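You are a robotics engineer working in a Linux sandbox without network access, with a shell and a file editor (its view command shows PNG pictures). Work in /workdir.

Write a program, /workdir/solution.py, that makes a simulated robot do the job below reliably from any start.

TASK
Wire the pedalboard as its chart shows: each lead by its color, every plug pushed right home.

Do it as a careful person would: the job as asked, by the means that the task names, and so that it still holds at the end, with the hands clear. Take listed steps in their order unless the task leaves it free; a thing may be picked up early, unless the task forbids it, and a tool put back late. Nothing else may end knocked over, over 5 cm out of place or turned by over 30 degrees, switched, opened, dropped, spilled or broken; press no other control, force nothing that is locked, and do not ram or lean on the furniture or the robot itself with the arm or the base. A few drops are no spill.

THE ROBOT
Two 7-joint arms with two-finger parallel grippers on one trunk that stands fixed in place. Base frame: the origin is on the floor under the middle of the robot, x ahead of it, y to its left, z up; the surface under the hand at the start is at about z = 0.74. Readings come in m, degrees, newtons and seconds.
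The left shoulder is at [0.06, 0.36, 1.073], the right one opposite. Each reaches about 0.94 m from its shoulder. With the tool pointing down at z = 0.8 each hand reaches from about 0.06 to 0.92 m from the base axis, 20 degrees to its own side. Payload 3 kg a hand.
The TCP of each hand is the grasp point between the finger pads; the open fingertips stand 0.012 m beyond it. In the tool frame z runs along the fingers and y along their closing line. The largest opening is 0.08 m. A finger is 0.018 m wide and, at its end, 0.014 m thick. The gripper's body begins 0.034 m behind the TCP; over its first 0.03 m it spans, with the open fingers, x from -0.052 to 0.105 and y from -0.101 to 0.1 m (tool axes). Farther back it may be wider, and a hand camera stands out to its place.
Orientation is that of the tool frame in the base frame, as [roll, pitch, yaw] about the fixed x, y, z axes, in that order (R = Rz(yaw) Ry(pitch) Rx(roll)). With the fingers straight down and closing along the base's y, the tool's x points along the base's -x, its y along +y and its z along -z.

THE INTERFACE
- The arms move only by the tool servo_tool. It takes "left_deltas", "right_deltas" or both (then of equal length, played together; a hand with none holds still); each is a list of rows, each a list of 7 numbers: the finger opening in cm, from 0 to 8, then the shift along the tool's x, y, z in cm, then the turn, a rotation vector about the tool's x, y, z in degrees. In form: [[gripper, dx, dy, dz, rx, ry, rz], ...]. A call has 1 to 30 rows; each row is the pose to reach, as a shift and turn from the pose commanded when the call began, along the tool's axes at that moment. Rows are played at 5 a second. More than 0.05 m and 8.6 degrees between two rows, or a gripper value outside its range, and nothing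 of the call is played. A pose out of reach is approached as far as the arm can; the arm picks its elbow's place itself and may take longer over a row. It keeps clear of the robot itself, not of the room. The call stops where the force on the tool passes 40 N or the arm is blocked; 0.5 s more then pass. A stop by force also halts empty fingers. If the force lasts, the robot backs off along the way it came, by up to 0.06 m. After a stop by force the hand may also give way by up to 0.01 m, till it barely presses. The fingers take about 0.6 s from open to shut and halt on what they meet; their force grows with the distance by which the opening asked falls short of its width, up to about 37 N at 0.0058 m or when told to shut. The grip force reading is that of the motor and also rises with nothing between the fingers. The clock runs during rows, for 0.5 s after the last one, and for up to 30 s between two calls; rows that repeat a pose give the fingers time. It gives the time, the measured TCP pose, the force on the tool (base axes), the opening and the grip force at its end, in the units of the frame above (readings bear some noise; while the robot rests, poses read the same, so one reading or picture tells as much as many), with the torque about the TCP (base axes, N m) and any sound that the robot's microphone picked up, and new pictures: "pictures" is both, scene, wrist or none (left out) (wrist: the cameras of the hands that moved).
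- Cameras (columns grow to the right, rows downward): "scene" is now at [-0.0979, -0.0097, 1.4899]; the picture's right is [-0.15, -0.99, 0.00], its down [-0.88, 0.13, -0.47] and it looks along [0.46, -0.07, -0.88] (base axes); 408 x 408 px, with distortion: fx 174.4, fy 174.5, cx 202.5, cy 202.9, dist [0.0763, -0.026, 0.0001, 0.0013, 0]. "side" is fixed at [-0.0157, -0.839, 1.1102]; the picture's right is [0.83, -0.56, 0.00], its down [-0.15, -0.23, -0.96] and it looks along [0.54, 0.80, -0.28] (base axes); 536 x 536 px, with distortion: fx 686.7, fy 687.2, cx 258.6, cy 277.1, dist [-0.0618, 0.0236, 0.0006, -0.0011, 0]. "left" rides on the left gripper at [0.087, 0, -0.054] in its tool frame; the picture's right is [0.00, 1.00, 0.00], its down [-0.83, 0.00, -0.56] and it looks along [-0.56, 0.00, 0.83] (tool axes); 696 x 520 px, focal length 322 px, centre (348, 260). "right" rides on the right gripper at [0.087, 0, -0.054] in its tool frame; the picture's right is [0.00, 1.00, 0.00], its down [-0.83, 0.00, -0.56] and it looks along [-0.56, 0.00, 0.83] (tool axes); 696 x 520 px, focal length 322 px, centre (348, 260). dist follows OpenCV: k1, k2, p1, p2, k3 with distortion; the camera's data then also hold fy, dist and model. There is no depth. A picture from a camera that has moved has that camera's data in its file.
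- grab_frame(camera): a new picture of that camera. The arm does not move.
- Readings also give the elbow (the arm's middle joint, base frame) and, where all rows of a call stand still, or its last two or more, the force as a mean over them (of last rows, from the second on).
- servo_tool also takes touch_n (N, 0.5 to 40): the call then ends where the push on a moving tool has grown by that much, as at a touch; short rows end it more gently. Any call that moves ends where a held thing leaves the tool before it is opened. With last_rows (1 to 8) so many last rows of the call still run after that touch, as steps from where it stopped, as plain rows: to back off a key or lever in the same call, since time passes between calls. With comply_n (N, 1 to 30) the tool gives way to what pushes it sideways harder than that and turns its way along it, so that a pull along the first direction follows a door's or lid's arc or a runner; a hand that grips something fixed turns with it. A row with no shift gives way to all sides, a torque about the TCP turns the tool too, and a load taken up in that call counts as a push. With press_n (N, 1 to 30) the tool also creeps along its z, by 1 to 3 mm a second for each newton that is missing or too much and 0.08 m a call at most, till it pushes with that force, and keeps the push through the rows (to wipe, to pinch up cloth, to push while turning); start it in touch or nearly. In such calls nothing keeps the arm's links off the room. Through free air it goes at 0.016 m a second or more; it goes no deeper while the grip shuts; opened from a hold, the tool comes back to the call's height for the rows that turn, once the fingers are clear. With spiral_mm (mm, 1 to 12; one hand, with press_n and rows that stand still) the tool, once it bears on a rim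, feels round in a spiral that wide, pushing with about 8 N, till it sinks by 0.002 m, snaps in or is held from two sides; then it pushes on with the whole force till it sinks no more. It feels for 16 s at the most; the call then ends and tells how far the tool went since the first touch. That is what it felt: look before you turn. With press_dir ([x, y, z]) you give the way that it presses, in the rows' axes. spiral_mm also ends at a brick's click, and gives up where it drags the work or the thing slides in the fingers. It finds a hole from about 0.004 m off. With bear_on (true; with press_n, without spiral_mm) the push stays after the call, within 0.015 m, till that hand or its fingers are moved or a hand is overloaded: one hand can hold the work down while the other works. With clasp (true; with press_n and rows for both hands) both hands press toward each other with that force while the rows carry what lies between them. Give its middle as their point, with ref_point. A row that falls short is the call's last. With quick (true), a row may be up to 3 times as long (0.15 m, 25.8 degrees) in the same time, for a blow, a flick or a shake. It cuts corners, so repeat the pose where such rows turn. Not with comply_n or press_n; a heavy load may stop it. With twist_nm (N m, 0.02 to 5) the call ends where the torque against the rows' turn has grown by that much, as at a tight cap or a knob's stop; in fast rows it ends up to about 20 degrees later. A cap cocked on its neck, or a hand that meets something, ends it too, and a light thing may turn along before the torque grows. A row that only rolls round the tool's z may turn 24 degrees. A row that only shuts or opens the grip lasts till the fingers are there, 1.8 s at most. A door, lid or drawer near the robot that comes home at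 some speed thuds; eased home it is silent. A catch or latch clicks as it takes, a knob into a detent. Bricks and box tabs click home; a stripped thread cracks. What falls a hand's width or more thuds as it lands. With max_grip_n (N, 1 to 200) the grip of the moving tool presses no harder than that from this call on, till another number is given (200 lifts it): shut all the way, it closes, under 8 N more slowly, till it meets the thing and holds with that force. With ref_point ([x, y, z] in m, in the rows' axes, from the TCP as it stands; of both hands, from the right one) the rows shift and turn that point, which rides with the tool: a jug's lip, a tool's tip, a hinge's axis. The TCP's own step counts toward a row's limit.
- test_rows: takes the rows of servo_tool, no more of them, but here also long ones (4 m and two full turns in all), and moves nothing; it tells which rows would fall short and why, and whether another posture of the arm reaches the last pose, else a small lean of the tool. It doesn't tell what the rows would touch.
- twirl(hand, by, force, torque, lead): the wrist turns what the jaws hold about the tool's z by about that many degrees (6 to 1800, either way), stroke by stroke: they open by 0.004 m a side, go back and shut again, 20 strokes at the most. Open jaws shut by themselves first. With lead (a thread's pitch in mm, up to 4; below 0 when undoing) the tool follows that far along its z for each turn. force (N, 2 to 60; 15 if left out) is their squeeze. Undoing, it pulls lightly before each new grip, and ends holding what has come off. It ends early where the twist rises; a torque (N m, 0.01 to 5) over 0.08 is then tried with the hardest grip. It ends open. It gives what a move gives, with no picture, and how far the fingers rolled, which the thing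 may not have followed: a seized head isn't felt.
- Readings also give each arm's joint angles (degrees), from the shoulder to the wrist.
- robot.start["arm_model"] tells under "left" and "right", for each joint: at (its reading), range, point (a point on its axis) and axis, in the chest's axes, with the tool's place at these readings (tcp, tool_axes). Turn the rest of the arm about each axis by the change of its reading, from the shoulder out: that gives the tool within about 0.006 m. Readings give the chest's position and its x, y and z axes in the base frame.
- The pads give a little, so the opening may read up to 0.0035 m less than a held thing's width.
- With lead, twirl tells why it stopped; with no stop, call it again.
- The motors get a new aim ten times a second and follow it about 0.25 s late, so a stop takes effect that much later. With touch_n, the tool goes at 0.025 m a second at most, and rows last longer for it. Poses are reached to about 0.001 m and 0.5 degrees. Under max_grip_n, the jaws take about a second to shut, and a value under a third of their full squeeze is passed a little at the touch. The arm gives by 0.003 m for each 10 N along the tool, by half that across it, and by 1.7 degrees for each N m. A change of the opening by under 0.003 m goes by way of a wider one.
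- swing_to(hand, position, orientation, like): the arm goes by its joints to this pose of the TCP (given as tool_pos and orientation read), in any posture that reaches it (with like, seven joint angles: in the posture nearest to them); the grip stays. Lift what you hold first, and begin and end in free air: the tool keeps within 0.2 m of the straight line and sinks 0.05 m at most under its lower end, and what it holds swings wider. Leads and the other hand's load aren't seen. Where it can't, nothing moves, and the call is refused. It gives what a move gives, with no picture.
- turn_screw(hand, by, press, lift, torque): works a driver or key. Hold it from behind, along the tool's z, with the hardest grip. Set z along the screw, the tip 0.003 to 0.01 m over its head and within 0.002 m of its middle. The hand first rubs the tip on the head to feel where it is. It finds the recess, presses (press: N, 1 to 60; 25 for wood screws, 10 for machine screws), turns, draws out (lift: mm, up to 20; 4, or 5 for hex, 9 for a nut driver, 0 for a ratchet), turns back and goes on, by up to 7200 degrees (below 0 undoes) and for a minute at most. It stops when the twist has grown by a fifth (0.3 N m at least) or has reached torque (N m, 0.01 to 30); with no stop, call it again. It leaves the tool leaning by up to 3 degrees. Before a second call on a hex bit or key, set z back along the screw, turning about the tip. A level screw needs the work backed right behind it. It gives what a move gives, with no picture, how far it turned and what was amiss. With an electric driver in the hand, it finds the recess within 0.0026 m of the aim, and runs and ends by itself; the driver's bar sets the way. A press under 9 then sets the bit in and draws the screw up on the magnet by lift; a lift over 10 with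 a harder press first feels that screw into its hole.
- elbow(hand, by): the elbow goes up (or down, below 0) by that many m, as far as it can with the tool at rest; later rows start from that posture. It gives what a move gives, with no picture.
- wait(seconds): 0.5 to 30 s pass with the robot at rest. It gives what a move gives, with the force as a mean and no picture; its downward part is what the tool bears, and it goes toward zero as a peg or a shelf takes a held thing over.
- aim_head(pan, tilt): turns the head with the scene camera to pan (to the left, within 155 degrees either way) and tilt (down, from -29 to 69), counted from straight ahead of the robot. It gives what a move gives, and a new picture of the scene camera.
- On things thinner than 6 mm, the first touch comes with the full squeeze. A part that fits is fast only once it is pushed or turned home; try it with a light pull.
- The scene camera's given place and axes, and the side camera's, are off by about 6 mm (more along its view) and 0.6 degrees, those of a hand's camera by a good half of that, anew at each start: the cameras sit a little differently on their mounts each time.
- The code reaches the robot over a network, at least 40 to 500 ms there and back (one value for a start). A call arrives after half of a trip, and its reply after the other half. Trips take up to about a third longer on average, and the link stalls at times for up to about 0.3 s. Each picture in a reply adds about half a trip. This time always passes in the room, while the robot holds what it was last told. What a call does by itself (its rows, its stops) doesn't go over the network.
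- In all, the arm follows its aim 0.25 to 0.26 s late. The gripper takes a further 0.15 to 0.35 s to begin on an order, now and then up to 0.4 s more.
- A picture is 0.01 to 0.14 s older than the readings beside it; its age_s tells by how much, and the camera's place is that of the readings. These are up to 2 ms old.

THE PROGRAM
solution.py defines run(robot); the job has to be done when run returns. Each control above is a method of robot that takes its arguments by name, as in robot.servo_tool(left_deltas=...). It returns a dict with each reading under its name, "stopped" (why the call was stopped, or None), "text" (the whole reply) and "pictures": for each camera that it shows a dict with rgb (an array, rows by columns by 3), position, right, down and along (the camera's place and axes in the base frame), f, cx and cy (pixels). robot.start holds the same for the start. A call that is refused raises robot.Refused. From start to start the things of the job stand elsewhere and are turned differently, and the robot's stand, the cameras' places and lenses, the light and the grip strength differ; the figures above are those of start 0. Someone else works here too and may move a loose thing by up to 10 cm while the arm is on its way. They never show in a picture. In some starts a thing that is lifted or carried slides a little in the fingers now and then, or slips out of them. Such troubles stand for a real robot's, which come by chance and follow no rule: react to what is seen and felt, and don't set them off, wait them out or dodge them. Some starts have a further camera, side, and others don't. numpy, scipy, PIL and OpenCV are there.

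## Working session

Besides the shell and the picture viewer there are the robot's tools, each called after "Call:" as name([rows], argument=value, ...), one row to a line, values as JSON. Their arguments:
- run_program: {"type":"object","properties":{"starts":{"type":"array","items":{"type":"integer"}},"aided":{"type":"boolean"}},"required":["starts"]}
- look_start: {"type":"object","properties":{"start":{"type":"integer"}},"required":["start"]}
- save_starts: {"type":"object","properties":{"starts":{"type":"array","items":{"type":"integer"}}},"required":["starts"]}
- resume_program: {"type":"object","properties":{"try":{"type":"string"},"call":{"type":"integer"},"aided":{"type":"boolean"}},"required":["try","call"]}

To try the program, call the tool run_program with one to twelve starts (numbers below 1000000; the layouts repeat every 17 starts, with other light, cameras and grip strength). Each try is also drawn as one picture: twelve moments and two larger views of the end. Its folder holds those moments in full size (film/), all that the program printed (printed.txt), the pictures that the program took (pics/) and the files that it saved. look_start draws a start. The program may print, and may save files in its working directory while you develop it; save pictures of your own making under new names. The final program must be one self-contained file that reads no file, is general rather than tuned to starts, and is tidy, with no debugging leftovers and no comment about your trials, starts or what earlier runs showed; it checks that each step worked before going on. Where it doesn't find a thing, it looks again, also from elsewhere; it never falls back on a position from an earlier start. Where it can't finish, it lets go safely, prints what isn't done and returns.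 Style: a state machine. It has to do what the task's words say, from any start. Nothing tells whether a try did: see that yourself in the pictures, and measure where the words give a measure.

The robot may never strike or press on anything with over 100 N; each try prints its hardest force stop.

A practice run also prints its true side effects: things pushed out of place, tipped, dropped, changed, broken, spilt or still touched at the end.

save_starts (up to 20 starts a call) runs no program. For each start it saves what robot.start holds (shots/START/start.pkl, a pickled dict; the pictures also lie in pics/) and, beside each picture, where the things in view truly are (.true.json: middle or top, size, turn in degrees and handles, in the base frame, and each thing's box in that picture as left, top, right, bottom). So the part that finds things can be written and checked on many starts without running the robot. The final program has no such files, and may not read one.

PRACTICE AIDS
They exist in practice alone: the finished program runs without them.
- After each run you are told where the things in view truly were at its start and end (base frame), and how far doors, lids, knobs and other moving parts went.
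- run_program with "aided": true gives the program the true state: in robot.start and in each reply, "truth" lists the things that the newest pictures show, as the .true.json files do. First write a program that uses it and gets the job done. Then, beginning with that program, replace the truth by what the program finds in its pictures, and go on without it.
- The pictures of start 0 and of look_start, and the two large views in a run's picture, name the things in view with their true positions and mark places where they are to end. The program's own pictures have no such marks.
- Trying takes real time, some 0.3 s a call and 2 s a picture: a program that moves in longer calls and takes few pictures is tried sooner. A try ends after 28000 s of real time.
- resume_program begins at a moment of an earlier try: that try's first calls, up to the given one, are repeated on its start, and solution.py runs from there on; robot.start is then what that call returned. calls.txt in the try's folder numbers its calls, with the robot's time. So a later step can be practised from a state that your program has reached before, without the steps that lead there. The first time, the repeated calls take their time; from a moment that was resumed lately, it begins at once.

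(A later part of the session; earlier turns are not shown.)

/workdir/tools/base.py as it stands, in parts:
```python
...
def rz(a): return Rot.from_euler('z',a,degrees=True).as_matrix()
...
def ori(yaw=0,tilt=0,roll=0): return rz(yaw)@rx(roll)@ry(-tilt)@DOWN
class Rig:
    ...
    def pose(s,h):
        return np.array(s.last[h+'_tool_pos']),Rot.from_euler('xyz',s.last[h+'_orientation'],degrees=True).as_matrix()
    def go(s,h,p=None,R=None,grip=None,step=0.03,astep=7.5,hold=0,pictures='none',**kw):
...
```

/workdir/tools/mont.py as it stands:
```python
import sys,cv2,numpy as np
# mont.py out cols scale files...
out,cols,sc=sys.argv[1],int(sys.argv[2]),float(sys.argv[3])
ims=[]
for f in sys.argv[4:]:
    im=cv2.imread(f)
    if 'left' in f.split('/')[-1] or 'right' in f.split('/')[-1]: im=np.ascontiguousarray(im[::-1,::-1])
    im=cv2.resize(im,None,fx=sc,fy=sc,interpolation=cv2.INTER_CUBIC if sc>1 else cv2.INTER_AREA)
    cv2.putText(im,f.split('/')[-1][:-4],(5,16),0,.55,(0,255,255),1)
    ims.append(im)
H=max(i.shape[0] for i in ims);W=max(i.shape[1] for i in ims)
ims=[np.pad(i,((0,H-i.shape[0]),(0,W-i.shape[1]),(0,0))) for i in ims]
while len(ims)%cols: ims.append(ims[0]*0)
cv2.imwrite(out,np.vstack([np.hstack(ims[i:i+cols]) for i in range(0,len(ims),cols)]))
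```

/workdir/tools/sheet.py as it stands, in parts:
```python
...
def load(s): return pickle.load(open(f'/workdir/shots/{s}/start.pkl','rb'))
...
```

View /workdir/view/a.png

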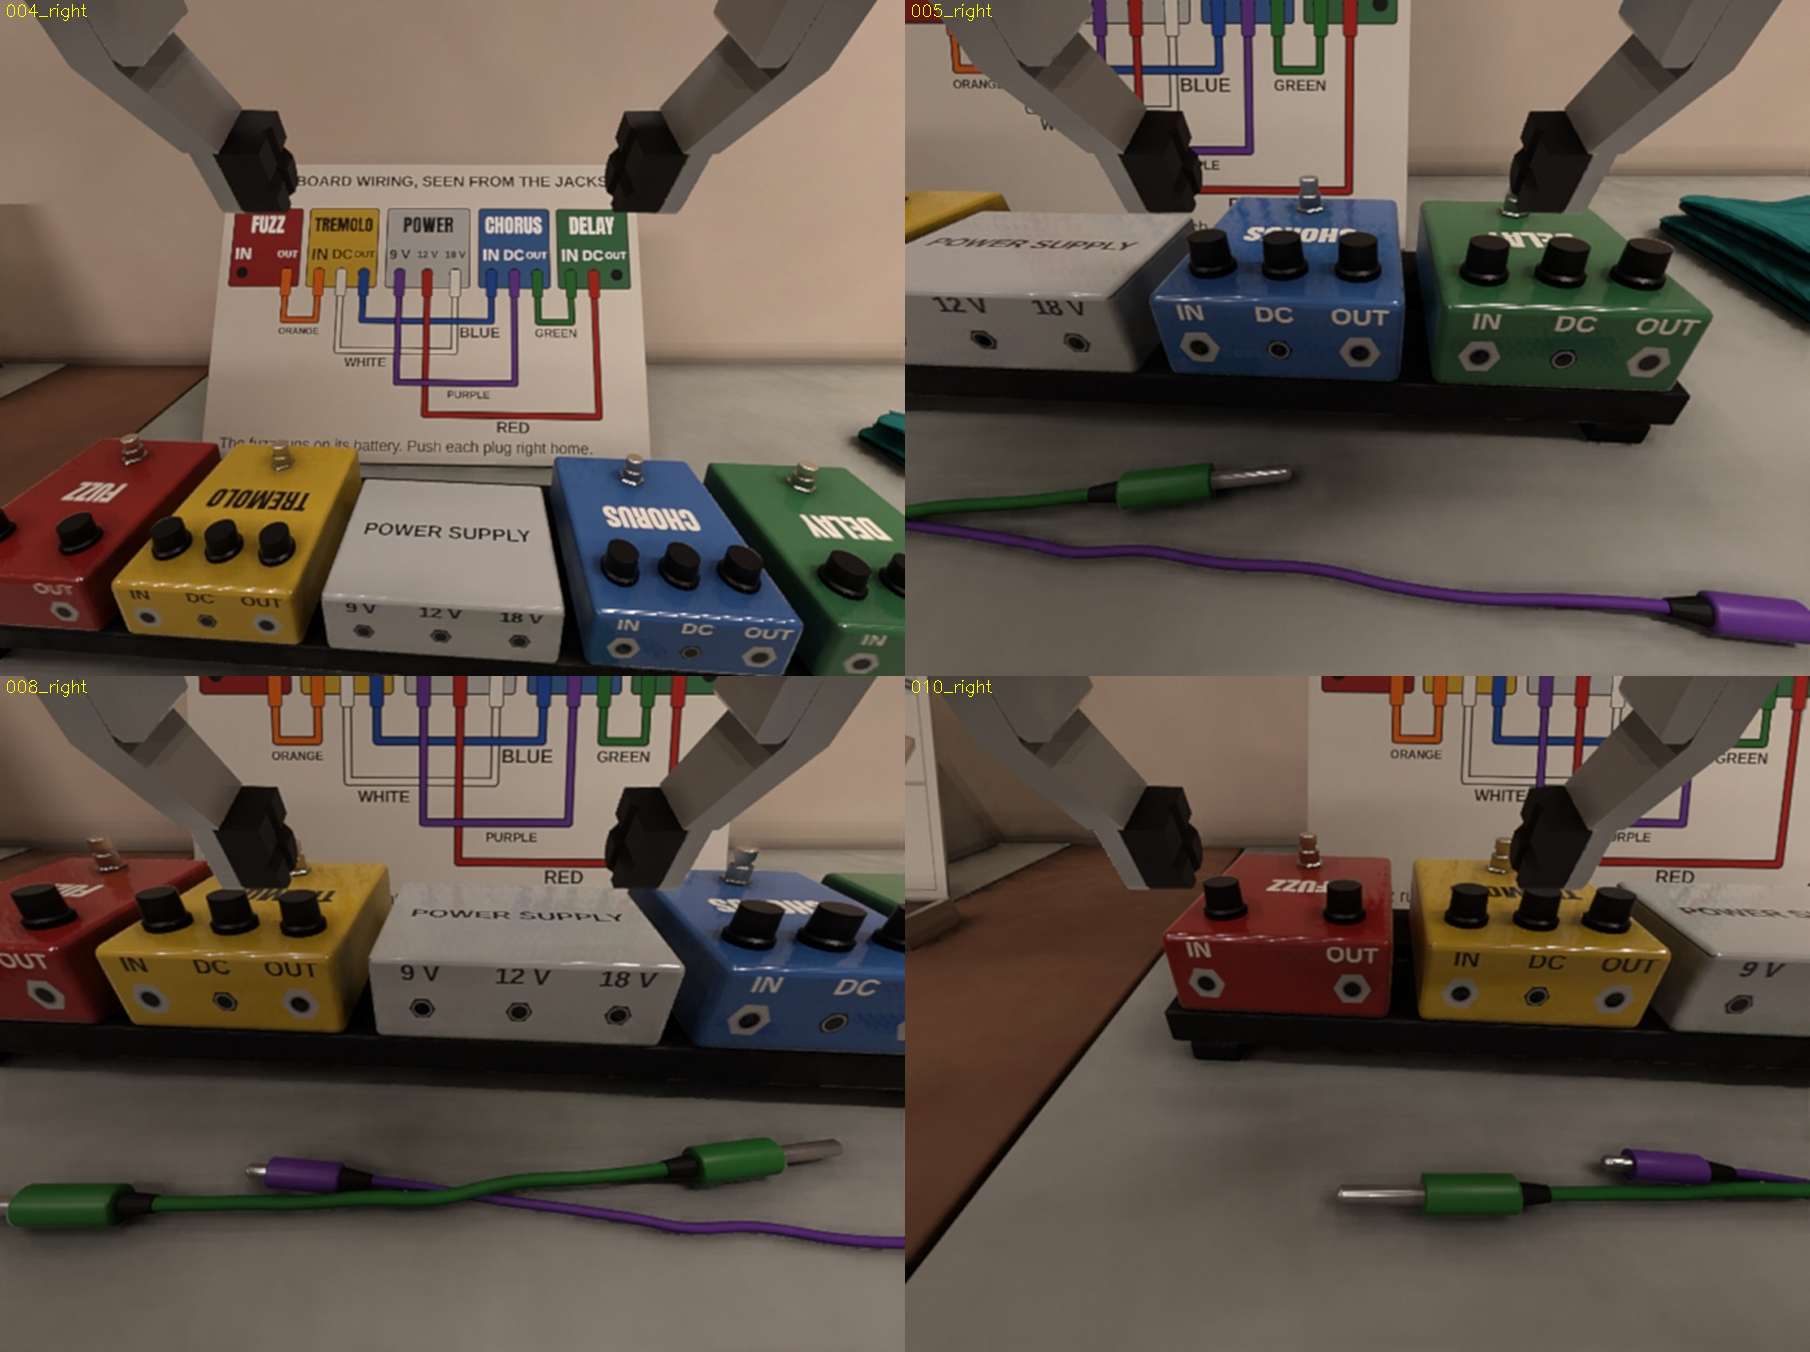

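```bash
cd /workdir; cat > tools/geo.py <<'E'
import json,cv2,numpy as np
def loadpic(path):
    c=json.load(open(path[:-4]+'.json')); c={k:(np.array(v) if isinstance(v,list) else v) for k,v in c.items()}
    c['rgb']=np.ascontiguousarray(cv2.imread(path)[:,:,::-1]); return c
def ray(c,u,v):
    d=c['right']*(u-c['cx'])/c['f']+c['down']*(v-c['cy'])/c['f']+c['along']; return d/np.linalg.norm(d)
def proj(c,P):
    q=np.atleast_2d(P)-c['position']; z=q@c['along']
    return np.stack([c['cx']+c['f']*(q@c['right'])/z,c['cy']+c['f']*(q@c['down'])/z],-1)
def tri(obs):
    A=np.zeros((3,3));b=np.zeros(3)
    for c,u,v in obs:
        d=ray(c,u,v);M=np.eye(3)-np.outer(d,d);A+=M;b+=M@c['position']
    P=np.linalg.solve(A,b); return P,[np.round(proj(c,P)[0]-(u,v),1).tolist() for c,u,v in obs]
E
cat > /tmp/t.py <<'E'
import sys; sys.path.insert(0,'/workdir/tools')
from geo import *
P='/workdir/runs/002_start0/pics/'
C={k:loadpic(P+'%03d_right.png'%k) for k in (4,5,8,10)}
off={4:(0,0),5:(905,0),8:(0,676),10:(905,676)}
def o(k,x,y): return (C[k],695.5-(x-off[k][0])/1.3,519.5-(y-off[k][1])/1.3)
pts={'fuzz out':[o(4,64,611),o(8,45,996),o(10,1353,989)],
'trem in':[o(4,148,618),o(8,150,999),o(10,1461,993)],
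'trem dc':[o(4,207,621),o(8,225,1002),o(10,1537,996)],
'trem out':[o(4,267,625),o(8,301,1004),o(10,1615,999)],
'9':[o(4,364,631),o(8,422,1008),o(10,1739,1003)],
'12':[o(4,440,636),o(8,519,1012),o(5,984,340)],
'18':[o(4,519,641),o(8,618,1015),o(5,1076,343)],
'ch in':[o(4,623,648),o(8,749,1020),o(5,1199,347)],
'ch dc':[o(4,691,653),o(8,834,1023),o(5,1279,350)],
'ch out':[o(4,760,657),o(5,1360,352)],
'del in':[o(4,861,664),o(5,1479,357)],
'knob top trem mid':[o(4,222,530),o(8,234,893),o(10,1538,890)],
'knob top ch in':[o(4,620,550),o(8,762,907),o(5,1210,237)],
'switch trem':[o(4,280,446),o(10,1500,843)],
'power top front left':[o(4,324,588),o(8,372,957)],
'power bot front left':[o(4,325,645),o(8,377,1033)],
'trem top front left':[o(4,114,580),o(8,98,950),o(10,1420,940)],
'green tip':[o(5,1290,472),o(8,841,1147)],
'green body front':[o(5,1212,480),o(8,782,1156)],
'green body rear':[o(5,1118,490),o(8,690,1167)],
'green relief end':[o(5,1088,495),o(8,665,1169)],
'pur tip':[o(8,247,1171),o(10,1602,1162)],
'pur body front':[o(8,266,1172),o(10,1630,1163)],
'pur body rear':[o(8,343,1177),o(10,1708,1169)],
'pur relief end':[o(8,372,1179),o(10,1735,1174)],
}
for k,v in pts.items():
    p,e=tri(v); print(k,np.round(p,4),e)
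E
python3 /tmp/t.py
```

```text
fuzz out [0.5462 0.1018 0.7848] [[-0.3, -1.6], [-0.1, 1.3], [0.8, 0.4]]
trem in [0.5435 0.057  0.7846] [[-0.0, -0.6], [-0.1, 0.6], [0.3, -0.0]]
trem dc [0.5421 0.0262 0.7842] [[-0.3, -0.9], [0.3, 1.0], [0.5, -0.0]]
trem out [ 0.5403 -0.005   0.7842] [[-0.5, -0.8], [0.5, 0.7], [0.4, 0.1]]
9 [ 0.5377 -0.0538  0.784 ] [[-0.3, -0.6], [0.3, 0.9], [0.3, -0.3]]
12 [ 0.5349 -0.0915  0.7839] [[-0.5, -1.6], [1.2, 0.7], [-0.7, 0.9]]
18 [ 0.5324 -0.1295  0.7841] [[-0.3, -1.8], [1.0, 0.6], [-0.7, 1.1]]
ch in [ 0.5296 -0.1785  0.7838] [[-0.5, -1.7], [1.1, 0.8], [-0.5, 0.8]]
ch dc [ 0.5278 -0.2097  0.7835] [[-0.4, -1.4], [1.0, 0.5], [-0.4, 0.8]]
ch out [ 0.5268 -0.241   0.7831] [[0.3, -0.7], [-0.5, 0.8]]
del in [ 0.5248 -0.2866  0.7819] [[0.4, -0.6], [-0.5, 0.7]]
knob top trem mid [0.5688 0.0246 0.8187] [[-1.7, 1.6], [2.7, -0.9], [-0.9, -0.6]]
knob top ch in [ 0.5545 -0.1824  0.8186] [[-2.2, -1.1], [3.1, 0.2], [0.4, 0.7]]
switch trem [0.6391 0.0217 0.8204] [[-0.0, -0.0], [0.0, 0.0]]
power top front left [ 0.5476 -0.0337  0.8012] [[-1.2, -0.2], [1.6, 0.3]]
power bot front left [ 0.5411 -0.0328  0.7685] [[-1.7, -0.4], [2.1, 0.5]]
trem top front left [0.5509 0.0744 0.8034] [[-0.1, 1.0], [0.7, 1.4], [-0.5, -2.5]]
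green tip [ 0.5006 -0.2135  0.7446] [[-0.0, 0.4], [-0.1, -0.4]]
green body front [ 0.4946 -0.1856  0.7479] [[0.0, -0.0], [0.1, 0.0]]
green body rear [ 0.4916 -0.1515  0.746 ] [[0.1, -0.5], [0.1, 0.5]]
green relief end [ 0.4899 -0.1417  0.7465] [[-0.1, 0.6], [-0.1, -0.6]]
pur tip [0.4919 0.0088 0.7436] [[-0.1, 0.7], [-0.2, -0.7]]
pur body front [4.898e-01 5.000e-04 7.461e-01] [[-0.1, 0.7], [-0.2, -0.7]]
pur body rear [ 0.4882 -0.0271  0.7452] [[0.0, 0.4], [-0.1, -0.4]]
pur relief end [ 0.4878 -0.0373  0.7437] [[0.1, -0.7], [0.2, 0.7]]
```

```bash
cd /workdir; python3 - <<'E'
import json,glob
for s in range(17):
    t=json.load(open(f'shots/{s}/pics/000_scene.true.json'))['things']
    print(s,min(x['centre'][2] for x in t if x['name']=='orange plug'),end='; ')
E
cat tools/base.py > solution.py; cat >> solution.py <<'E'
def run(robot):
    g=Rig(robot)
    def show(tag,r,h='right'):
        extra=[l for l in r['text'].split('\n') if not l.startswith(('left_','right_','chest','head','time'))]
        print(tag,r['time'],r[h+'_tool_pos'],r[h+'_orientation'],'F',r.get(h+'_mean force',r[h+'_wrist_force']),'T',r[h+'_wrist_torque'],'w',r[h+'_grip_width'],r[h+'_finger_force'],extra)
    g.go('left',[0.35,0.50,1.05],ori())
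    h='right'
    c=np.array([0.281,0.155,0.747]); yaw=93; a=rz(yaw)[:,0]
    p=c-0.0095*a
    print(robot.test_rows(right_deltas=[[3,10,40,20,0,0,-93],[3,10,90,20,0,0,-93],[3,10,40,20,0,0,150]]))
    show('above',g.go(h,[p[0],p[1],0.86],ori(yaw),grip=3,hold=2,pictures='wrist'))
    show('low',g.go(h,[p[0],p[1],0.775],ori(yaw),hold=2,pictures='wrist'))
    show('touch',g.go(h,[p[0],p[1],0.745],ori(yaw),step=0.002,touch_n=3))
    q,_=g.pose(h)
    show('up',g.go(h,[p[0],p[1],q[2]+0.0015],ori(yaw),hold=2,pictures='wrist'))
    show('close',g.go(h,grip=0,hold=2,pictures='wrist'))
    show('lift',g.go(h,[p[0],p[1],0.80],ori(yaw),hold=2,step=0.015,pictures='both'))
    J=np.array([0.5462,0.1018,0.7842]); n=rz(-3.5)[:,0]
    pre=J-n*(0.017+0.030+0.02)+[0,0,0.006]
    show('carry',g.go(h,pre+[0,0,0.015],ori(-3.5),hold=2,step=0.015,pictures='wrist'))
    show('pre',g.go(h,pre,ori(-3.5),hold=2,step=0.015,pictures='wrist'))
    robot.grab_frame(camera='side')
    show('near',g.go(h,pre+n*0.015,ori(-3.5),hold=2,step=0.015,pictures='wrist'))
    for k in range(16):
        r=g.go(h,pre+n*(0.018+0.0025*k),ori(-3.5),hold=2,step=0.002,pictures='wrist' if k%4==3 else 'none')
        show('in%d'%k,r)
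        if np.linalg.norm(r[h+'_mean force'])>22: break
    robot.grab_frame(camera='side')
E
```

```text
0 0.747; 1 0.747; 2 0.747; 3 0.747; 4 0.747; 5 0.747; 6 0.747; 7 0.747; 8 0.747; 9 0.747; 10 0.747; 11 0.747; 12 0.747; 13 0.747; 14 0.747; 15 0.747; 16 0.747; 
```

Call:
run_program(starts=[0])

```text
start 0: the program ran to its end; ended at 35 s after 18 calls; force stops 0; side effects: orange lead a is still touched; picture: runs/003_start0/film.png
truly, at the start (base frame, m): orange lead middle [0.287, 0.031, 0.744]; orange plug middle [0.281, 0.155, 0.747], turned 3.0 degrees; orange plug middle [0.292, -0.093, 0.747], turned -178.0 degrees; white lead middle [0.316, -0.12, 0.743]; white plug middle [0.32, 0.051, 0.745], turned 178.0 degrees; white plug middle [0.314, -0.291, 0.745], turned 0.0 degrees; blue lead middle [0.352, -0.054, 0.743]; blue plug middle [0.347, 0.136, 0.747], turned 140.0 degrees; blue plug middle [0.357, -0.243, 0.747], turned 135.0 degrees; red lead middle [0.39, -0.17, 0.743]; red plug middle [0.373, 0.035, 0.745], turned -176.0 degrees; red plug middle [0.408, -0.376, 0.745], turned 6.0 degrees; green lead middle [0.482, -0.056, 0.746]; green plug middle [0.477, 0.069, 0.747], turned 1.0 degrees; green plug middle [0.494, -0.18, 0.747], turned -170.0 degrees; purple lead middle [0.468, -0.186, 0.743]
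truly, at the end (base frame, m): orange lead middle [0.395, 0.081, 0.766]; orange plug middle [0.512, 0.105, 0.782], turned -92.0 degrees; orange plug middle [0.293, 0.014, 0.748], turned 152.0 degrees; white lead middle [0.316, -0.12, 0.743]; white plug middle [0.32, 0.051, 0.746], turned 178.0 degrees; white plug middle [0.314, -0.291, 0.746], turned 0.0 degrees; blue lead middle [0.352, -0.054, 0.743]; blue plug middle [0.347, 0.136, 0.747], turned 140.0 degrees; blue plug middle [0.357, -0.243, 0.747], turned 135.0 degrees; red lead middle [0.39, -0.17, 0.743]; red plug middle [0.373, 0.035, 0.745], turned -176.0 degrees; red plug middle [0.408, -0.376, 0.745], turned 6.0 degrees; green lead middle [0.482, -0.056, 0.746]; green plug middle [0.477, 0.069, 0.747], turned 1.0 degrees; green plug middle [0.494, -0.18, 0.747], turned -170.0 degrees; purple lead middle [0.468, -0.186, 0.743]
t hand): the force on the tool changed by as much as was asked; the commanded pose now lies on the row's line, as far along as the tool got
touch 13.9 [0.2818, 0.1448, 0.7525] [-179.9, 0.1, -87.1] F [1.2, 0.5, -0.2] T [0.01, -0.01, 0.02] w 0.0303 0.0 ["right joints allow a turn about the tool's z of: [180.0, -220.0]", "stopped in row 14 (right hand): the force on the tool changed by as much as was asked; the commanded pose now lies on the row's line, as far along as the tool got"]
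up 15.2 [0.2814, 0.1463, 0.7542] [179.7, -0.1, -87.1] F [0.25, 0.22, 0.12] T [-0.01, -0.06, 0.01] w 0.0303 0.1 ["right joints allow a turn about the tool's z of: [180.0, -220.0]"]
close 17.0 [0.2814, 0.1463, 0.7541] [179.7, -0.1, -87.1] F [-0.22, 0.23, 0.0] T [0.01, -0.03, 0.02] w 0.0123 37.2 ["right joints allow a turn about the tool's z of: [180.0, -220.0]"]
lift 19.0 [0.282, 0.1456, 0.8002] [179.7, -0.1, -87.1] F [0.05, -0.01, -0.29] T [0.0, -0.03, -0.04] w 0.0123 36.4 ["right joints allow a turn about the tool's z of: [180.0, -220.0]"]
carry 23.1 [0.4774, 0.1067, 0.806] [179.7, 0.3, 176.6] F [0.16, -0.24, 0.16] T [0.02, 0.03, 0.01] w 0.0123 36.9 ["right joints allow a turn about the tool's z of: [100.0, -300.0]"]
pre 24.6 [0.4798, 0.1045, 0.7898] [-179.7, 0.2, 176.7] F [0.01, -0.18, -0.38] T [-0.01, 0.01, -0.01] w 0.0123 36.7 ["right joints allow a turn about the tool's z of: [100.0, -290.0]"]
near 26.3 [0.4949, 0.1054, 0.7906] [179.7, -0.2, 176.7] F [0.16, 0.1, -0.1] T [0.01, -0.02, 0.01] w 0.0123 36.8 ["right joints allow a turn about the tool's z of: [100.0, -290.0]"]
in0 27.9 [0.4972, 0.1047, 0.7903] [-179.8, -0.2, 176.3] F [-0.07, -0.07, -0.2] T [-0.01, -0.04, 0.02] w 0.0122 37.0 ["right joints allow a turn about the tool's z of: [100.0, -290.0]"]
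in1 29.3 [0.4994, 0.1051, 0.7904] [179.8, 0.4, 176.4] F [-0.12, 0.04, -0.27] T [0.02, -0.02, 0.03] w 0.0122 37.3 ["right joints allow a turn about the tool's z of: [100.0, -290.0]"]
in2 30.8 [0.4998, 0.1055, 0.7897] [-179.7, -0.2, 176.5] F [-5.0, -0.14, 1.51] T [-0.02, -0.05, -0.04] w 0.0122 37.5 ["right joints allow a turn about the tool's z of: [100.0, -290.0]"]
in3 32.5 [0.5001, 0.1054, 0.7897] [179.9, -0.5, 176.8] F [-17.19, -0.79, 3.94] T [-0.01, -0.04, -0.09] w 0.0122 36.9 ["right joints allow a turn about the tool's z of: [100.0, -290.0]"]
in4 34.5 [0.5035, 0.1056, 0.7896] [-180.0, -0.1, 176.8] F [-26.02, 2.18, 1.63] T [0.01, 0.07, -0.03] w 0.0122 37.2 ["right joints allow a turn about the tool's z of: [100.0, -290.0]"]
```

```bash
cd /workdir; cat runs/003*/printed.txt; ls runs/003*/pics/*.png
```

```text
{'stopped': None, 'text': 'right hand would fall short: row 2, 3 (row 2: the arm would meet the other arm; short by 0.274 m and 0.0 degrees; another posture of the arm reaches the last pose)', 'right hand would fall short': 'row 2, 3 (row 2: the arm would meet the other arm; short by 0.274 m and 0.0 degrees; another posture of the arm reaches the last pose)', 'pictures': {}}
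above 8.6 [0.282, 0.1461, 0.8604] [-179.9, -0.2, -87.2] F [-0.02, 0.6, -0.13] T [0.03, 0.0, -0.03] w 0.0303 0.1 ["right joints allow a turn about the tool's z of: [180.0, -220.0]"]
low 10.4 [0.2799, 0.1458, 0.7734] [-179.9, 0.2, -86.7] F [0.19, 0.23, -0.6] T [0.01, -0.01, -0.01] w 0.0303 0.1 ["right joints allow a turn about the tool's z of: [180.0, -220.0]"]
STOPPED stopped in row 14 (right hand): the force on the tool changed by as much as was asked; the commanded pose now lies on the row's line, as far along as the tool got
touch 13.9 [0.2818, 0.1448, 0.7525] [-179.9, 0.1, -87.1] F [1.2, 0.5, -0.2] T [0.01, -0.01, 0.02] w 0.0303 0.0 ["right joints allow a turn about the tool's z of: [180.0, -220.0]", "stopped in row 14 (right hand): the force on the tool changed by as much as was asked; the commanded pose now lies on the row's line, as far along as the tool got"]
up 15.2 [0.2814, 0.1463, 0.7542] [179.7, -0.1, -87.1] F [0.25, 0.22, 0.12] T [-0.01, -0.06, 0.01] w 0.0303 0.1 ["right joints allow a turn about the tool's z of: [180.0, -220.0]"]
close 17.0 [0.2814, 0.1463, 0.7541] [179.7, -0.1, -87.1] F [-0.22, 0.23, 0.0] T [0.01, -0.03, 0.02] w 0.0123 37.2 ["right joints allow a turn about the tool's z of: [180.0, -220.0]"]
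lift 19.0 [0.282, 0.1456, 0.8002] [179.7, -0.1, -87.1] F [0.05, -0.01, -0.29] T [0.0, -0.03, -0.04] w 0.0123 36.4 ["right joints allow a turn about the tool's z of: [180.0, -220.0]"]
carry 23.1 [0.4774, 0.1067, 0.806] [179.7, 0.3, 176.6] F [0.16, -0.24, 0.16] T [0.02, 0.03, 0.01] w 0.0123 36.9 ["right joints allow a turn about the tool's z of: [100.0, -300.0]"]
pre 24.6 [0.4798, 0.1045, 0.7898] [-179.7, 0.2, 176.7] F [0.01, -0.18, -0.38] T [-0.01, 0.01, -0.01] w 0.0123 36.7 ["right joints allow a turn about the tool's z of: [100.0, -290.0]"]
near 26.3 [0.4949, 0.1054, 0.7906] [179.7, -0.2, 176.7] F [0.16, 0.1, -0.1] T [0.01, -0.02, 0.01] w 0.0123 36.8 ["right joints allow a turn about the tool's z of: [100.0, -290.0]"]
in0 27.9 [0.4972, 0.1047, 0.7903] [-179.8, -0.2, 176.3] F [-0.07, -0.07, -0.2] T [-0.01, -0.04, 0.02] w 0.0122 37.0 ["right joints allow a turn about the tool's z of: [100.0, -290.0]"]
in1 29.3 [0.4994, 0.1051, 0.7904] [179.8, 0.4, 176.4] F [-0.12, 0.04, -0.27] T [0.02, -0.02, 0.03] w 0.0122 37.3 ["right joints allow a turn about the tool's z of: [100.0, -290.0]"]
in2 30.8 [0.4998, 0.1055, 0.7897] [-179.7, -0.2, 176.5] F [-5.0, -0.14, 1.51] T [-0.02, -0.05, -0.04] w 0.0122 37.5 ["right joints allow a turn about the tool's z of: [100.0, -290.0]"]
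in3 32.5 [0.5001, 0.1054, 0.7897] [179.9, -0.5, 176.8] F [-17.19, -0.79, 3.94] T [-0.01, -0.04, -0.09] w 0.0122 36.9 ["right joints allow a turn about the tool's z of: [100.0, -290.0]"]
in4 34.5 [0.5035, 0.1056, 0.7896] [-180.0, -0.1, 176.8] F [-26.02, 2.18, 1.63] T [0.01, 0.07, -0.03] w 0.0122 37.2 ["right joints allow a turn about the tool's z of: [100.0, -290.0]"]
runs/003_start0/pics/000_left.png
runs/003_start0/pics/000_right.png
runs/003_start0/pics/000_scene.png
runs/003_start0/pics/000_side.png
runs/003_start0/pics/003_right.png
runs/003_start0/pics/005_right.png
runs/003_start0/pics/008_right.png
runs/003_start0/pics/009_right.png
runs/003_start0/pics/010_right.png
runs/003_start0/pics/010_scene.png
runs/003_start0/pics/011_right.png
runs/003_start0/pics/012_right.png
runs/003_start0/pics/014_side.png
runs/003_start0/pics/015_right.png
runs/003_start0/pics/020_right.png
runs/003_start0/pics/022_side.png
```

```bash
cd /workdir; P=runs/003_start0/pics; python3 tools/mont.py view/a.png 3 0.95 $P/003_right.png $P/008_right.png $P/010_right.png $P/012_right.png $P/020_right.png $P/022_side.png
```

```text
(no output)
```

View /workdir/view/a.png

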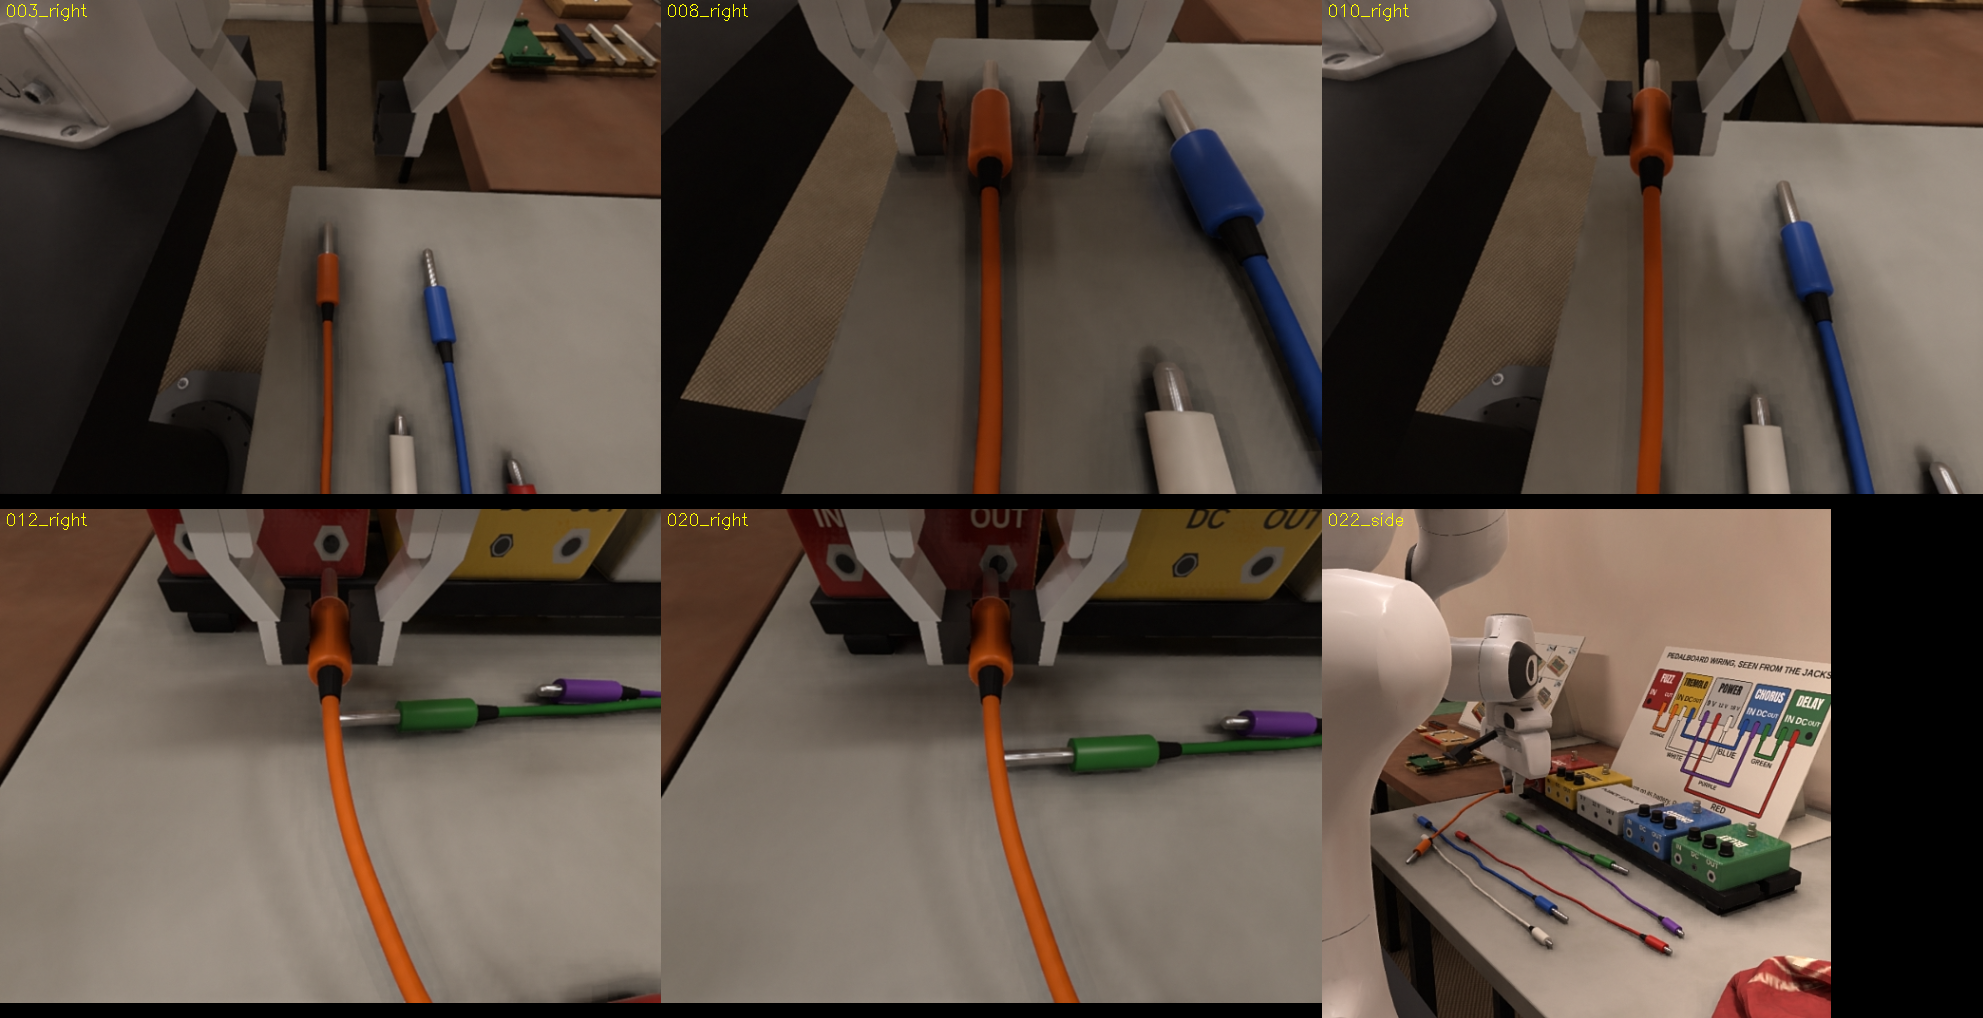

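```bash
cd /workdir; cat > solution.py <<'E'
import numpy as np
from scipy.spatial.transform import Rotation as Rot
def run(robot):
    h='right'
    r=robot.start
    P=np.array(r[h+'_tool_pos']); R=Rot.from_euler('xyz',r[h+'_orientation'],degrees=True).as_matrix()
    def rep(tag,r):
        p=np.array(r[h+'_tool_pos']); Rm=Rot.from_euler('xyz',r[h+'_orientation'],degrees=True).as_matrix()
        s='%s t=%.1f err mm %s deg %s'%(tag,r['time'],np.round((p-P)*1000,1),np.round(Rot.from_matrix(Rm@R.T).as_rotvec(degrees=True),2))
        c=r['pictures'].get(h)
        if c is not None:
            s+=' cam %s %s %s age %.2f'%(np.round(Rm.T@(c['position']-p)*1000,1),np.round(Rm.T@c['along'],4),np.round(Rm.T@c['right'],4),c['age_s'])
        print(s)
    def mv(d,n,hold,pic='none',rv=(0,0,0),**kw):
        nonlocal P,R
        d=np.array(d,float); dt=R.T@d; rv=np.array(rv,float)
        rows=[[8,*(dt*100*k/n),*(rv*k/n)] for k in range(1,n+1)]; rows+=[rows[-1]]*hold
        r=robot.servo_tool(right_deltas=[[float(x) for x in q] for q in rows],pictures=pic,**kw)
        P=P+d; R=R@Rot.from_rotvec(rv,degrees=True).as_matrix()
        rep('mv %s n%d h%d'%(d,n,hold),r)
    mv((0,0,-0.2),8,0,'wrist')
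    rep('wait',robot.wait(seconds=0.5)); rep('wait',robot.wait(seconds=0.5)); rep('wait',robot.wait(seconds=2))
    rep('grab',{**robot.wait(seconds=0.5),'pictures':robot.grab_frame(camera='right')['pictures']})
    for d in [(0,0.1,0),(0,-0.1,0),(-0.1,0,0),(0.1,0,0)]:
        mv(d,4,2,'wrist'); rep('wait',robot.wait(seconds=1))
    for d in [(0,0.01,0),(0,-0.01,0),(0.01,0,0),(-0.01,0,0),(0,0,0.01),(0,0,-0.01)]:
        mv(d,1,2); rep('wait',robot.wait(seconds=1))
    for d in [(0,0.001,0)]*3+[(0,-0.001,0)]*3+[(0.001,0,0)]*3+[(0,0,0.001)]*3+[(0,0,-0.001)]*3+[(0,0,0)]*3:
        mv(d,1,1)
    mv((0,0,0),12,2,'wrist',rv=(0,0,-90)); rep('wait',robot.wait(seconds=1))
    mv((0,0,0),12,2,'wrist',rv=(0,0,90)); rep('wait',robot.wait(seconds=1))
    print(robot.grab_frame(camera='right').keys())
E
```

```text
(no output)
```

Call:
run_program(starts=[0])

```text
start 0: the program ran to its end; ended at 72 s after 49 calls; force stops 0; side effects: none; picture: runs/004_start0/film.png
truly, at the start (base frame, m): orange lead middle [0.287, 0.031, 0.744]; orange plug middle [0.281, 0.155, 0.747], turned 3.0 degrees; orange plug middle [0.292, -0.093, 0.747], turned -178.0 degrees; white lead middle [0.316, -0.12, 0.743]; white plug middle [0.32, 0.051, 0.745], turned 178.0 degrees; white plug middle [0.314, -0.291, 0.745], turned 0.0 degrees; blue lead middle [0.352, -0.054, 0.743]; blue plug middle [0.347, 0.136, 0.747], turned 140.0 degrees; blue plug middle [0.357, -0.243, 0.747], turned 135.0 degrees; red lead middle [0.39, -0.17, 0.743]; red plug middle [0.373, 0.035, 0.745], turned -176.0 degrees; red plug middle [0.408, -0.376, 0.745], turned 6.0 degrees; green lead middle [0.482, -0.056, 0.746]; green plug middle [0.477, 0.069, 0.747], turned 1.0 degrees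; green plug middle [0.494, -0.18, 0.747], turned -170.0 degrees; purple lead middle [0.468, -0.186, 0.743]
truly, at the end (base frame, m): orange lead middle [0.287, 0.031, 0.744]; orange plug middle [0.281, 0.155, 0.747], turned 3.0 degrees; orange plug middle [0.292, -0.093, 0.747], turned -178.0 degrees; white lead middle [0.316, -0.12, 0.743]; white plug middle [0.32, 0.051, 0.745], turned 178.0 degrees; white plug middle [0.314, -0.291, 0.745], turned 0.0 degrees; blue lead middle [0.352, -0.054, 0.743]; blue plug middle [0.347, 0.136, 0.747], turned 140.0 degrees; blue plug middle [0.357, -0.243, 0.747], turned 135.0 degrees; red lead middle [0.39, -0.17, 0.743]; red plug middle [0.373, 0.035, 0.745], turned -176.0 degrees; red plug middle [0.408, -0.376, 0.745], turned 6.0 degrees; green lead middle [0.482, -0.056, 0.746]; green plug middle [0.477, 0.069, 0.747], turned 1.0 degrees; green plug middle [0.494, -0.18, 0.747], turned -170.0 degrees; purple lead middle [0.468, -0.186, 0.743]
]
wait t=26.6 err mm [-1.1  0.2  1.2] deg [0. 0. 0.]
mv [ 0.   -0.01  0.  ] n1 h2 t=27.8 err mm [-0.7  0.1  0.6] deg [0. 0. 0.]
wait t=29.5 err mm [-0.7  0.2  0.7] deg [0. 0. 0.]
mv [0.01 0.   0.  ] n1 h2 t=30.8 err mm [-0.8  0.   0.4] deg [0. 0. 0.]
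wait t=32.5 err mm [-0.8  0.1  0.5] deg [0. 0. 0.]
mv [-0.01  0.    0.  ] n1 h2 t=33.8 err mm [-0.5 -0.2 -0.3] deg [0. 0. 0.]
wait t=35.5 err mm [-0.5 -0.2 -0.3] deg [0. 0. 0.]
mv [0.   0.   0.01] n1 h2 t=36.8 err mm [-0.4  0.7 -0. ] deg [0. 0. 0.]
wait t=38.5 err mm [-0.4  0.7 -0. ] deg [0. 0. 0.]
mv [ 0.    0.   -0.01] n1 h2 t=39.8 err mm [-0.7 -0.6  0.2] deg [0. 0. 0.]
wait t=41.4 err mm [-0.7 -0.6  0.3] deg [0. 0. 0.]
mv [0.    0.001 0.   ] n1 h1 t=42.5 err mm [-0.5 -0.6  0.2] deg [0. 0. 0.]
mv [0.    0.001 0.   ] n1 h1 t=43.6 err mm [-0.5 -0.1  0.3] deg [0. 0. 0.]
mv [0.    0.001 0.   ] n1 h1 t=44.7 err mm [-0.4 -0.2  0.4] deg [0. 0. 0.]
mv [ 0.    -0.001  0.   ] n1 h1 t=45.8 err mm [-0.4  0.8  0.4] deg [0. 0. 0.]
mv [ 0.    -0.001  0.   ] n1 h1 t=46.9 err mm [-0.7  0.5 -0.7] deg [0. 0. 0.]
mv [ 0.    -0.001  0.   ] n1 h1 t=47.9 err mm [ 0.1 -0.6  0.3] deg [0. 0. 0.]
mv [0.001 0.    0.   ] n1 h1 t=49.0 err mm [0.4 0.3 0.2] deg [0. 0. 0.]
mv [0.001 0.    0.   ] n1 h1 t=50.1 err mm [-0.7  0.2  0.3] deg [0. 0. 0.]
mv [0.001 0.    0.   ] n1 h1 t=51.2 err mm [-0.7 -0.1 -0. ] deg [0. 0. 0.]
mv [0.    0.    0.001] n1 h1 t=52.2 err mm [0.3 0.1 0.4] deg [0. 0. 0.]
mv [0.    0.    0.001] n1 h1 t=53.3 err mm [-0.6 -0.1  0.3] deg [0. 0. 0.]
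mv [0.    0.    0.001] n1 h1 t=54.4 err mm [-0.6  0.1  0.3] deg [0. 0. 0.]
mv [ 0.     0.    -0.001] n1 h1 t=55.5 err mm [-0.8  0.1  0.2] deg [0. 0. 0.]
mv [ 0.     0.    -0.001] n1 h1 t=56.5 err mm [-0.8  0.3  0.3] deg [0. 0. 0.]
mv [ 0.     0.    -0.001] n1 h1 t=57.6 err mm [-0.8  0.1  0.2] deg [0. 0. 0.]
mv [0. 0. 0.] n1 h1 t=58.7 err mm [-0.7  0.1  0.3] deg [0. 0. 0.]
mv [0. 0. 0.] n1 h1 t=59.8 err mm [-0.8  0.1  0.3] deg [0. 0. 0.]
mv [0. 0. 0.] n1 h1 t=60.9 err mm [-0.8  0.1  0.3] deg [0. 0. 0.]
mv [0. 0. 0.] n12 h2 t=64.4 err mm [-0.3  0.1 -0.1] deg [-0.1  0.2  0.1] cam [ 85.3   1.4 -53.1] [-0.5636  0.001   0.8261] [-7.0e-04  1.0e+00 -1.7e-03] age 0.13
wait t=66.1 err mm [ 0.   0.1 -0.1] deg [-0.1  0.2 -0. ]
mv [0. 0. 0.] n12 h2 t=69.6 err mm [ 0.   0.5 -0.3] deg [ 0.   0.  -0.2] cam [ 88.    1.2 -53.1] [-0.5618  0.0014  0.8272] [ 4.0e-04  1.0e+00 -1.4e-03] age 0.13
wait t=71.4 err mm [ 0.1  0.5 -0.3] deg [ 0.   0.  -0.1]
dict_keys(['stopped', 'text', 'taken', 'pictures'])
```

```bash
cd /workdir; head -22 runs/004*/printed.txt
```

```text
mv [ 0.   0.  -0.2] n8 h0 t=2.3 err mm [-0.1 -0.1  0.8] deg [0. 0. 0.] cam [ 87.9   1.4 -53.2] [-5.607e-01  7.000e-04  8.280e-01] [ 0.e+00  1.e+00 -9.e-04] age 0.13
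wait t=3.6 err mm [-0.2 -0.1  0.9] deg [0. 0. 0.]
wait t=4.8 err mm [-0.2 -0.1  0.9] deg [0. 0. 0.]
wait t=7.5 err mm [-0.2 -0.1  0.9] deg [0. 0. 0.]
grab t=8.7 err mm [-0.2 -0.1  0.9] deg [0. 0. 0.] cam [ 87.9   1.4 -53.1] [-5.609e-01  8.000e-04  8.278e-01] [-1.e-04  1.e+00 -1.e-03] age 0.11
mv [0.  0.1 0. ] n4 h2 t=10.8 err mm [ 0.4  0.4 -0.5] deg [0. 0. 0.] cam [ 88.    1.4 -53.2] [-5.611e-01  3.000e-04  8.278e-01] [-1.e-04  1.e+00 -5.e-04] age 0.13
wait t=12.6 err mm [ 0.4  0.3 -0.5] deg [0. 0. 0.]
mv [ 0.  -0.1  0. ] n4 h2 t=14.4 err mm [-0.1  1.6 -0.4] deg [0. 0. 0.] cam [ 87.9   1.3 -53.2] [-0.5612  0.001   0.8276] [ 3.e-04  1.e+00 -1.e-03] age 0.12
wait t=16.2 err mm [-0.1  1.7 -0.4] deg [0. 0. 0.]
mv [-0.1  0.   0. ] n4 h2 t=18.1 err mm [ 1.  -1.   1.4] deg [0. 0. 0.] cam [ 88.3   1.3 -53. ] [-5.609e-01  4.000e-04  8.278e-01] [-2.e-04  1.e+00 -5.e-04] age 0.14
wait t=19.9 err mm [ 1.1 -0.9  1.4] deg [0. 0. 0.]
mv [0.1 0.  0. ] n4 h2 t=21.8 err mm [-0.9 -1.5  0.7] deg [0. 0. 0.] cam [ 88.    1.5 -53.4] [-5.610e-01  7.000e-04  8.279e-01] [ 3.e-04  1.e+00 -6.e-04] age 0.14
wait t=23.6 err mm [-1.  -1.5  0.8] deg [0. 0. 0.]
mv [0.   0.01 0.  ] n1 h2 t=24.9 err mm [-1.1  0.2  1.2] deg [0. 0. 0.]
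wait t=26.6 err mm [-1.1  0.2  1.2] deg [0. 0. 0.]
mv [ 0.   -0.01  0.  ] n1 h2 t=27.8 err mm [-0.7  0.1  0.6] deg [0. 0. 0.]
wait t=29.5 err mm [-0.7  0.2  0.7] deg [0. 0. 0.]
mv [0.01 0.   0.  ] n1 h2 t=30.8 err mm [-0.8  0.   0.4] deg [0. 0. 0.]
wait t=32.5 err mm [-0.8  0.1  0.5] deg [0. 0. 0.]
mv [-0.01  0.    0.  ] n1 h2 t=33.8 err mm [-0.5 -0.2 -0.3] deg [0. 0. 0.]
wait t=35.5 err mm [-0.5 -0.2 -0.3] deg [0. 0. 0.]
mv [0.   0.   0.01] n1 h2 t=36.8 err mm [-0.4  0.7 -0. ] deg [0. 0. 0.]
```

```bash
cd /workdir; cat runs/003*/calls.txt | tr '\n' ';'; python3 - <<'E'
import sys; sys.path.insert(0,'/workdir/tools')
from geo import *
import glob
fs=sorted(glob.glob('runs/004_start0/pics/*right.png'))[1:]
C=[loadpic(f) for f in fs]
ref=C[0]
g=lambda c: cv2.cvtColor(c['rgb'],cv2.COLOR_RGB2GRAY)
p0=cv2.goodFeaturesToTrack(g(ref)[:330],60,0.05,8)
for f,c in zip(fs,C):
    d=(c['position']-ref['position'])*1000
    if np.abs(d).max()>10 or abs(c['right'][1])<.9: continue
    p1,st,_=cv2.calcOpticalFlowPyrLK(g(ref),g(c),p0,None)
    print(f[-13:],np.round(d,1),np.round(np.median((p1-p0)[:,0],0),2))
E
cat tools/base.py > solution.py; cat >> solution.py <<'E'
def run(robot):
    g=Rig(robot); h='right'; g.grip[h]=0
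    def show(tag,r,h='right'):
        extra=[l for l in r['text'].split('\n') if not l.startswith(('left_','right','chest','head','time'))]
        print(tag,r['time'],r[h+'_tool_pos'],r[h+'_orientation'],'F',r.get(h+'_mean force',r[h+'_wrist_force']),'T',r[h+'_wrist_torque'],'w',r[h+'_grip_width'],r[h+'_finger_force'],extra, [k for k in r if not k.startswith(('left','right','chest','head'))])
    def rows(rs,**kw):
        g.last=robot.servo_tool(right_deltas=rs,**kw); return g.last
    show('start',robot.start)
    show('adj',rows([[0,0,-0.25,-0.15,0,0,0]]*3,pictures='wrist'))
    for k in range(16):
        r=rows([[0,-0.25,0,0,0,0,0]]*3,pictures='wrist' if k in (1,8) else 'none')
        show('in%d'%k,r)
        if np.linalg.norm(r[h+'_mean force'])>25: break
    robot.grab_frame(camera='right')
    show('spiral',rows([[0,0,0,0,0,0,0]]*5,press_n=25,spiral_mm=4,press_dir=[-1,0,0],pictures='wrist'))
    for k in range(10):
        r=rows([[0,0.15,0,0,0,0,0]]*3)
        show('out%d'%k,r)
    robot.grab_frame(camera='right')
E
```

```text
1 3.7 s servo_tool;2 3.9 s test_rows;3 8.6 s servo_tool;4 10.4 s servo_tool;5 13.9 s servo_tool;6 15.2 s servo_tool;7 17.0 s servo_tool;8 19.0 s servo_tool;9 23.1 s servo_tool;10 24.6 s servo_tool;11 24.9 s grab_frame;12 26.3 s servo_tool;13 27.9 s servo_tool;14 29.3 s servo_tool;15 30.8 s servo_tool;16 32.5 s servo_tool;17 34.5 s servo_tool;18 34.7 s grab_frame;001_right.png [0. 0. 0.] [0. 0.]
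007_right.png [-0.1  0.   0. ] [-1.9  -2.34]
010_right.png [ 0.   1.6 -1.2] [-4.13 -1.16]
016_right.png [-0.9 -1.3  0.1] [ 0.22 -1.39]
058_right.png [ 3.   0.7 -1.2] [-2.24 -5.47]
061_right.png [ 3.   0.7 -1.2] [-2.08 -5.38]
```

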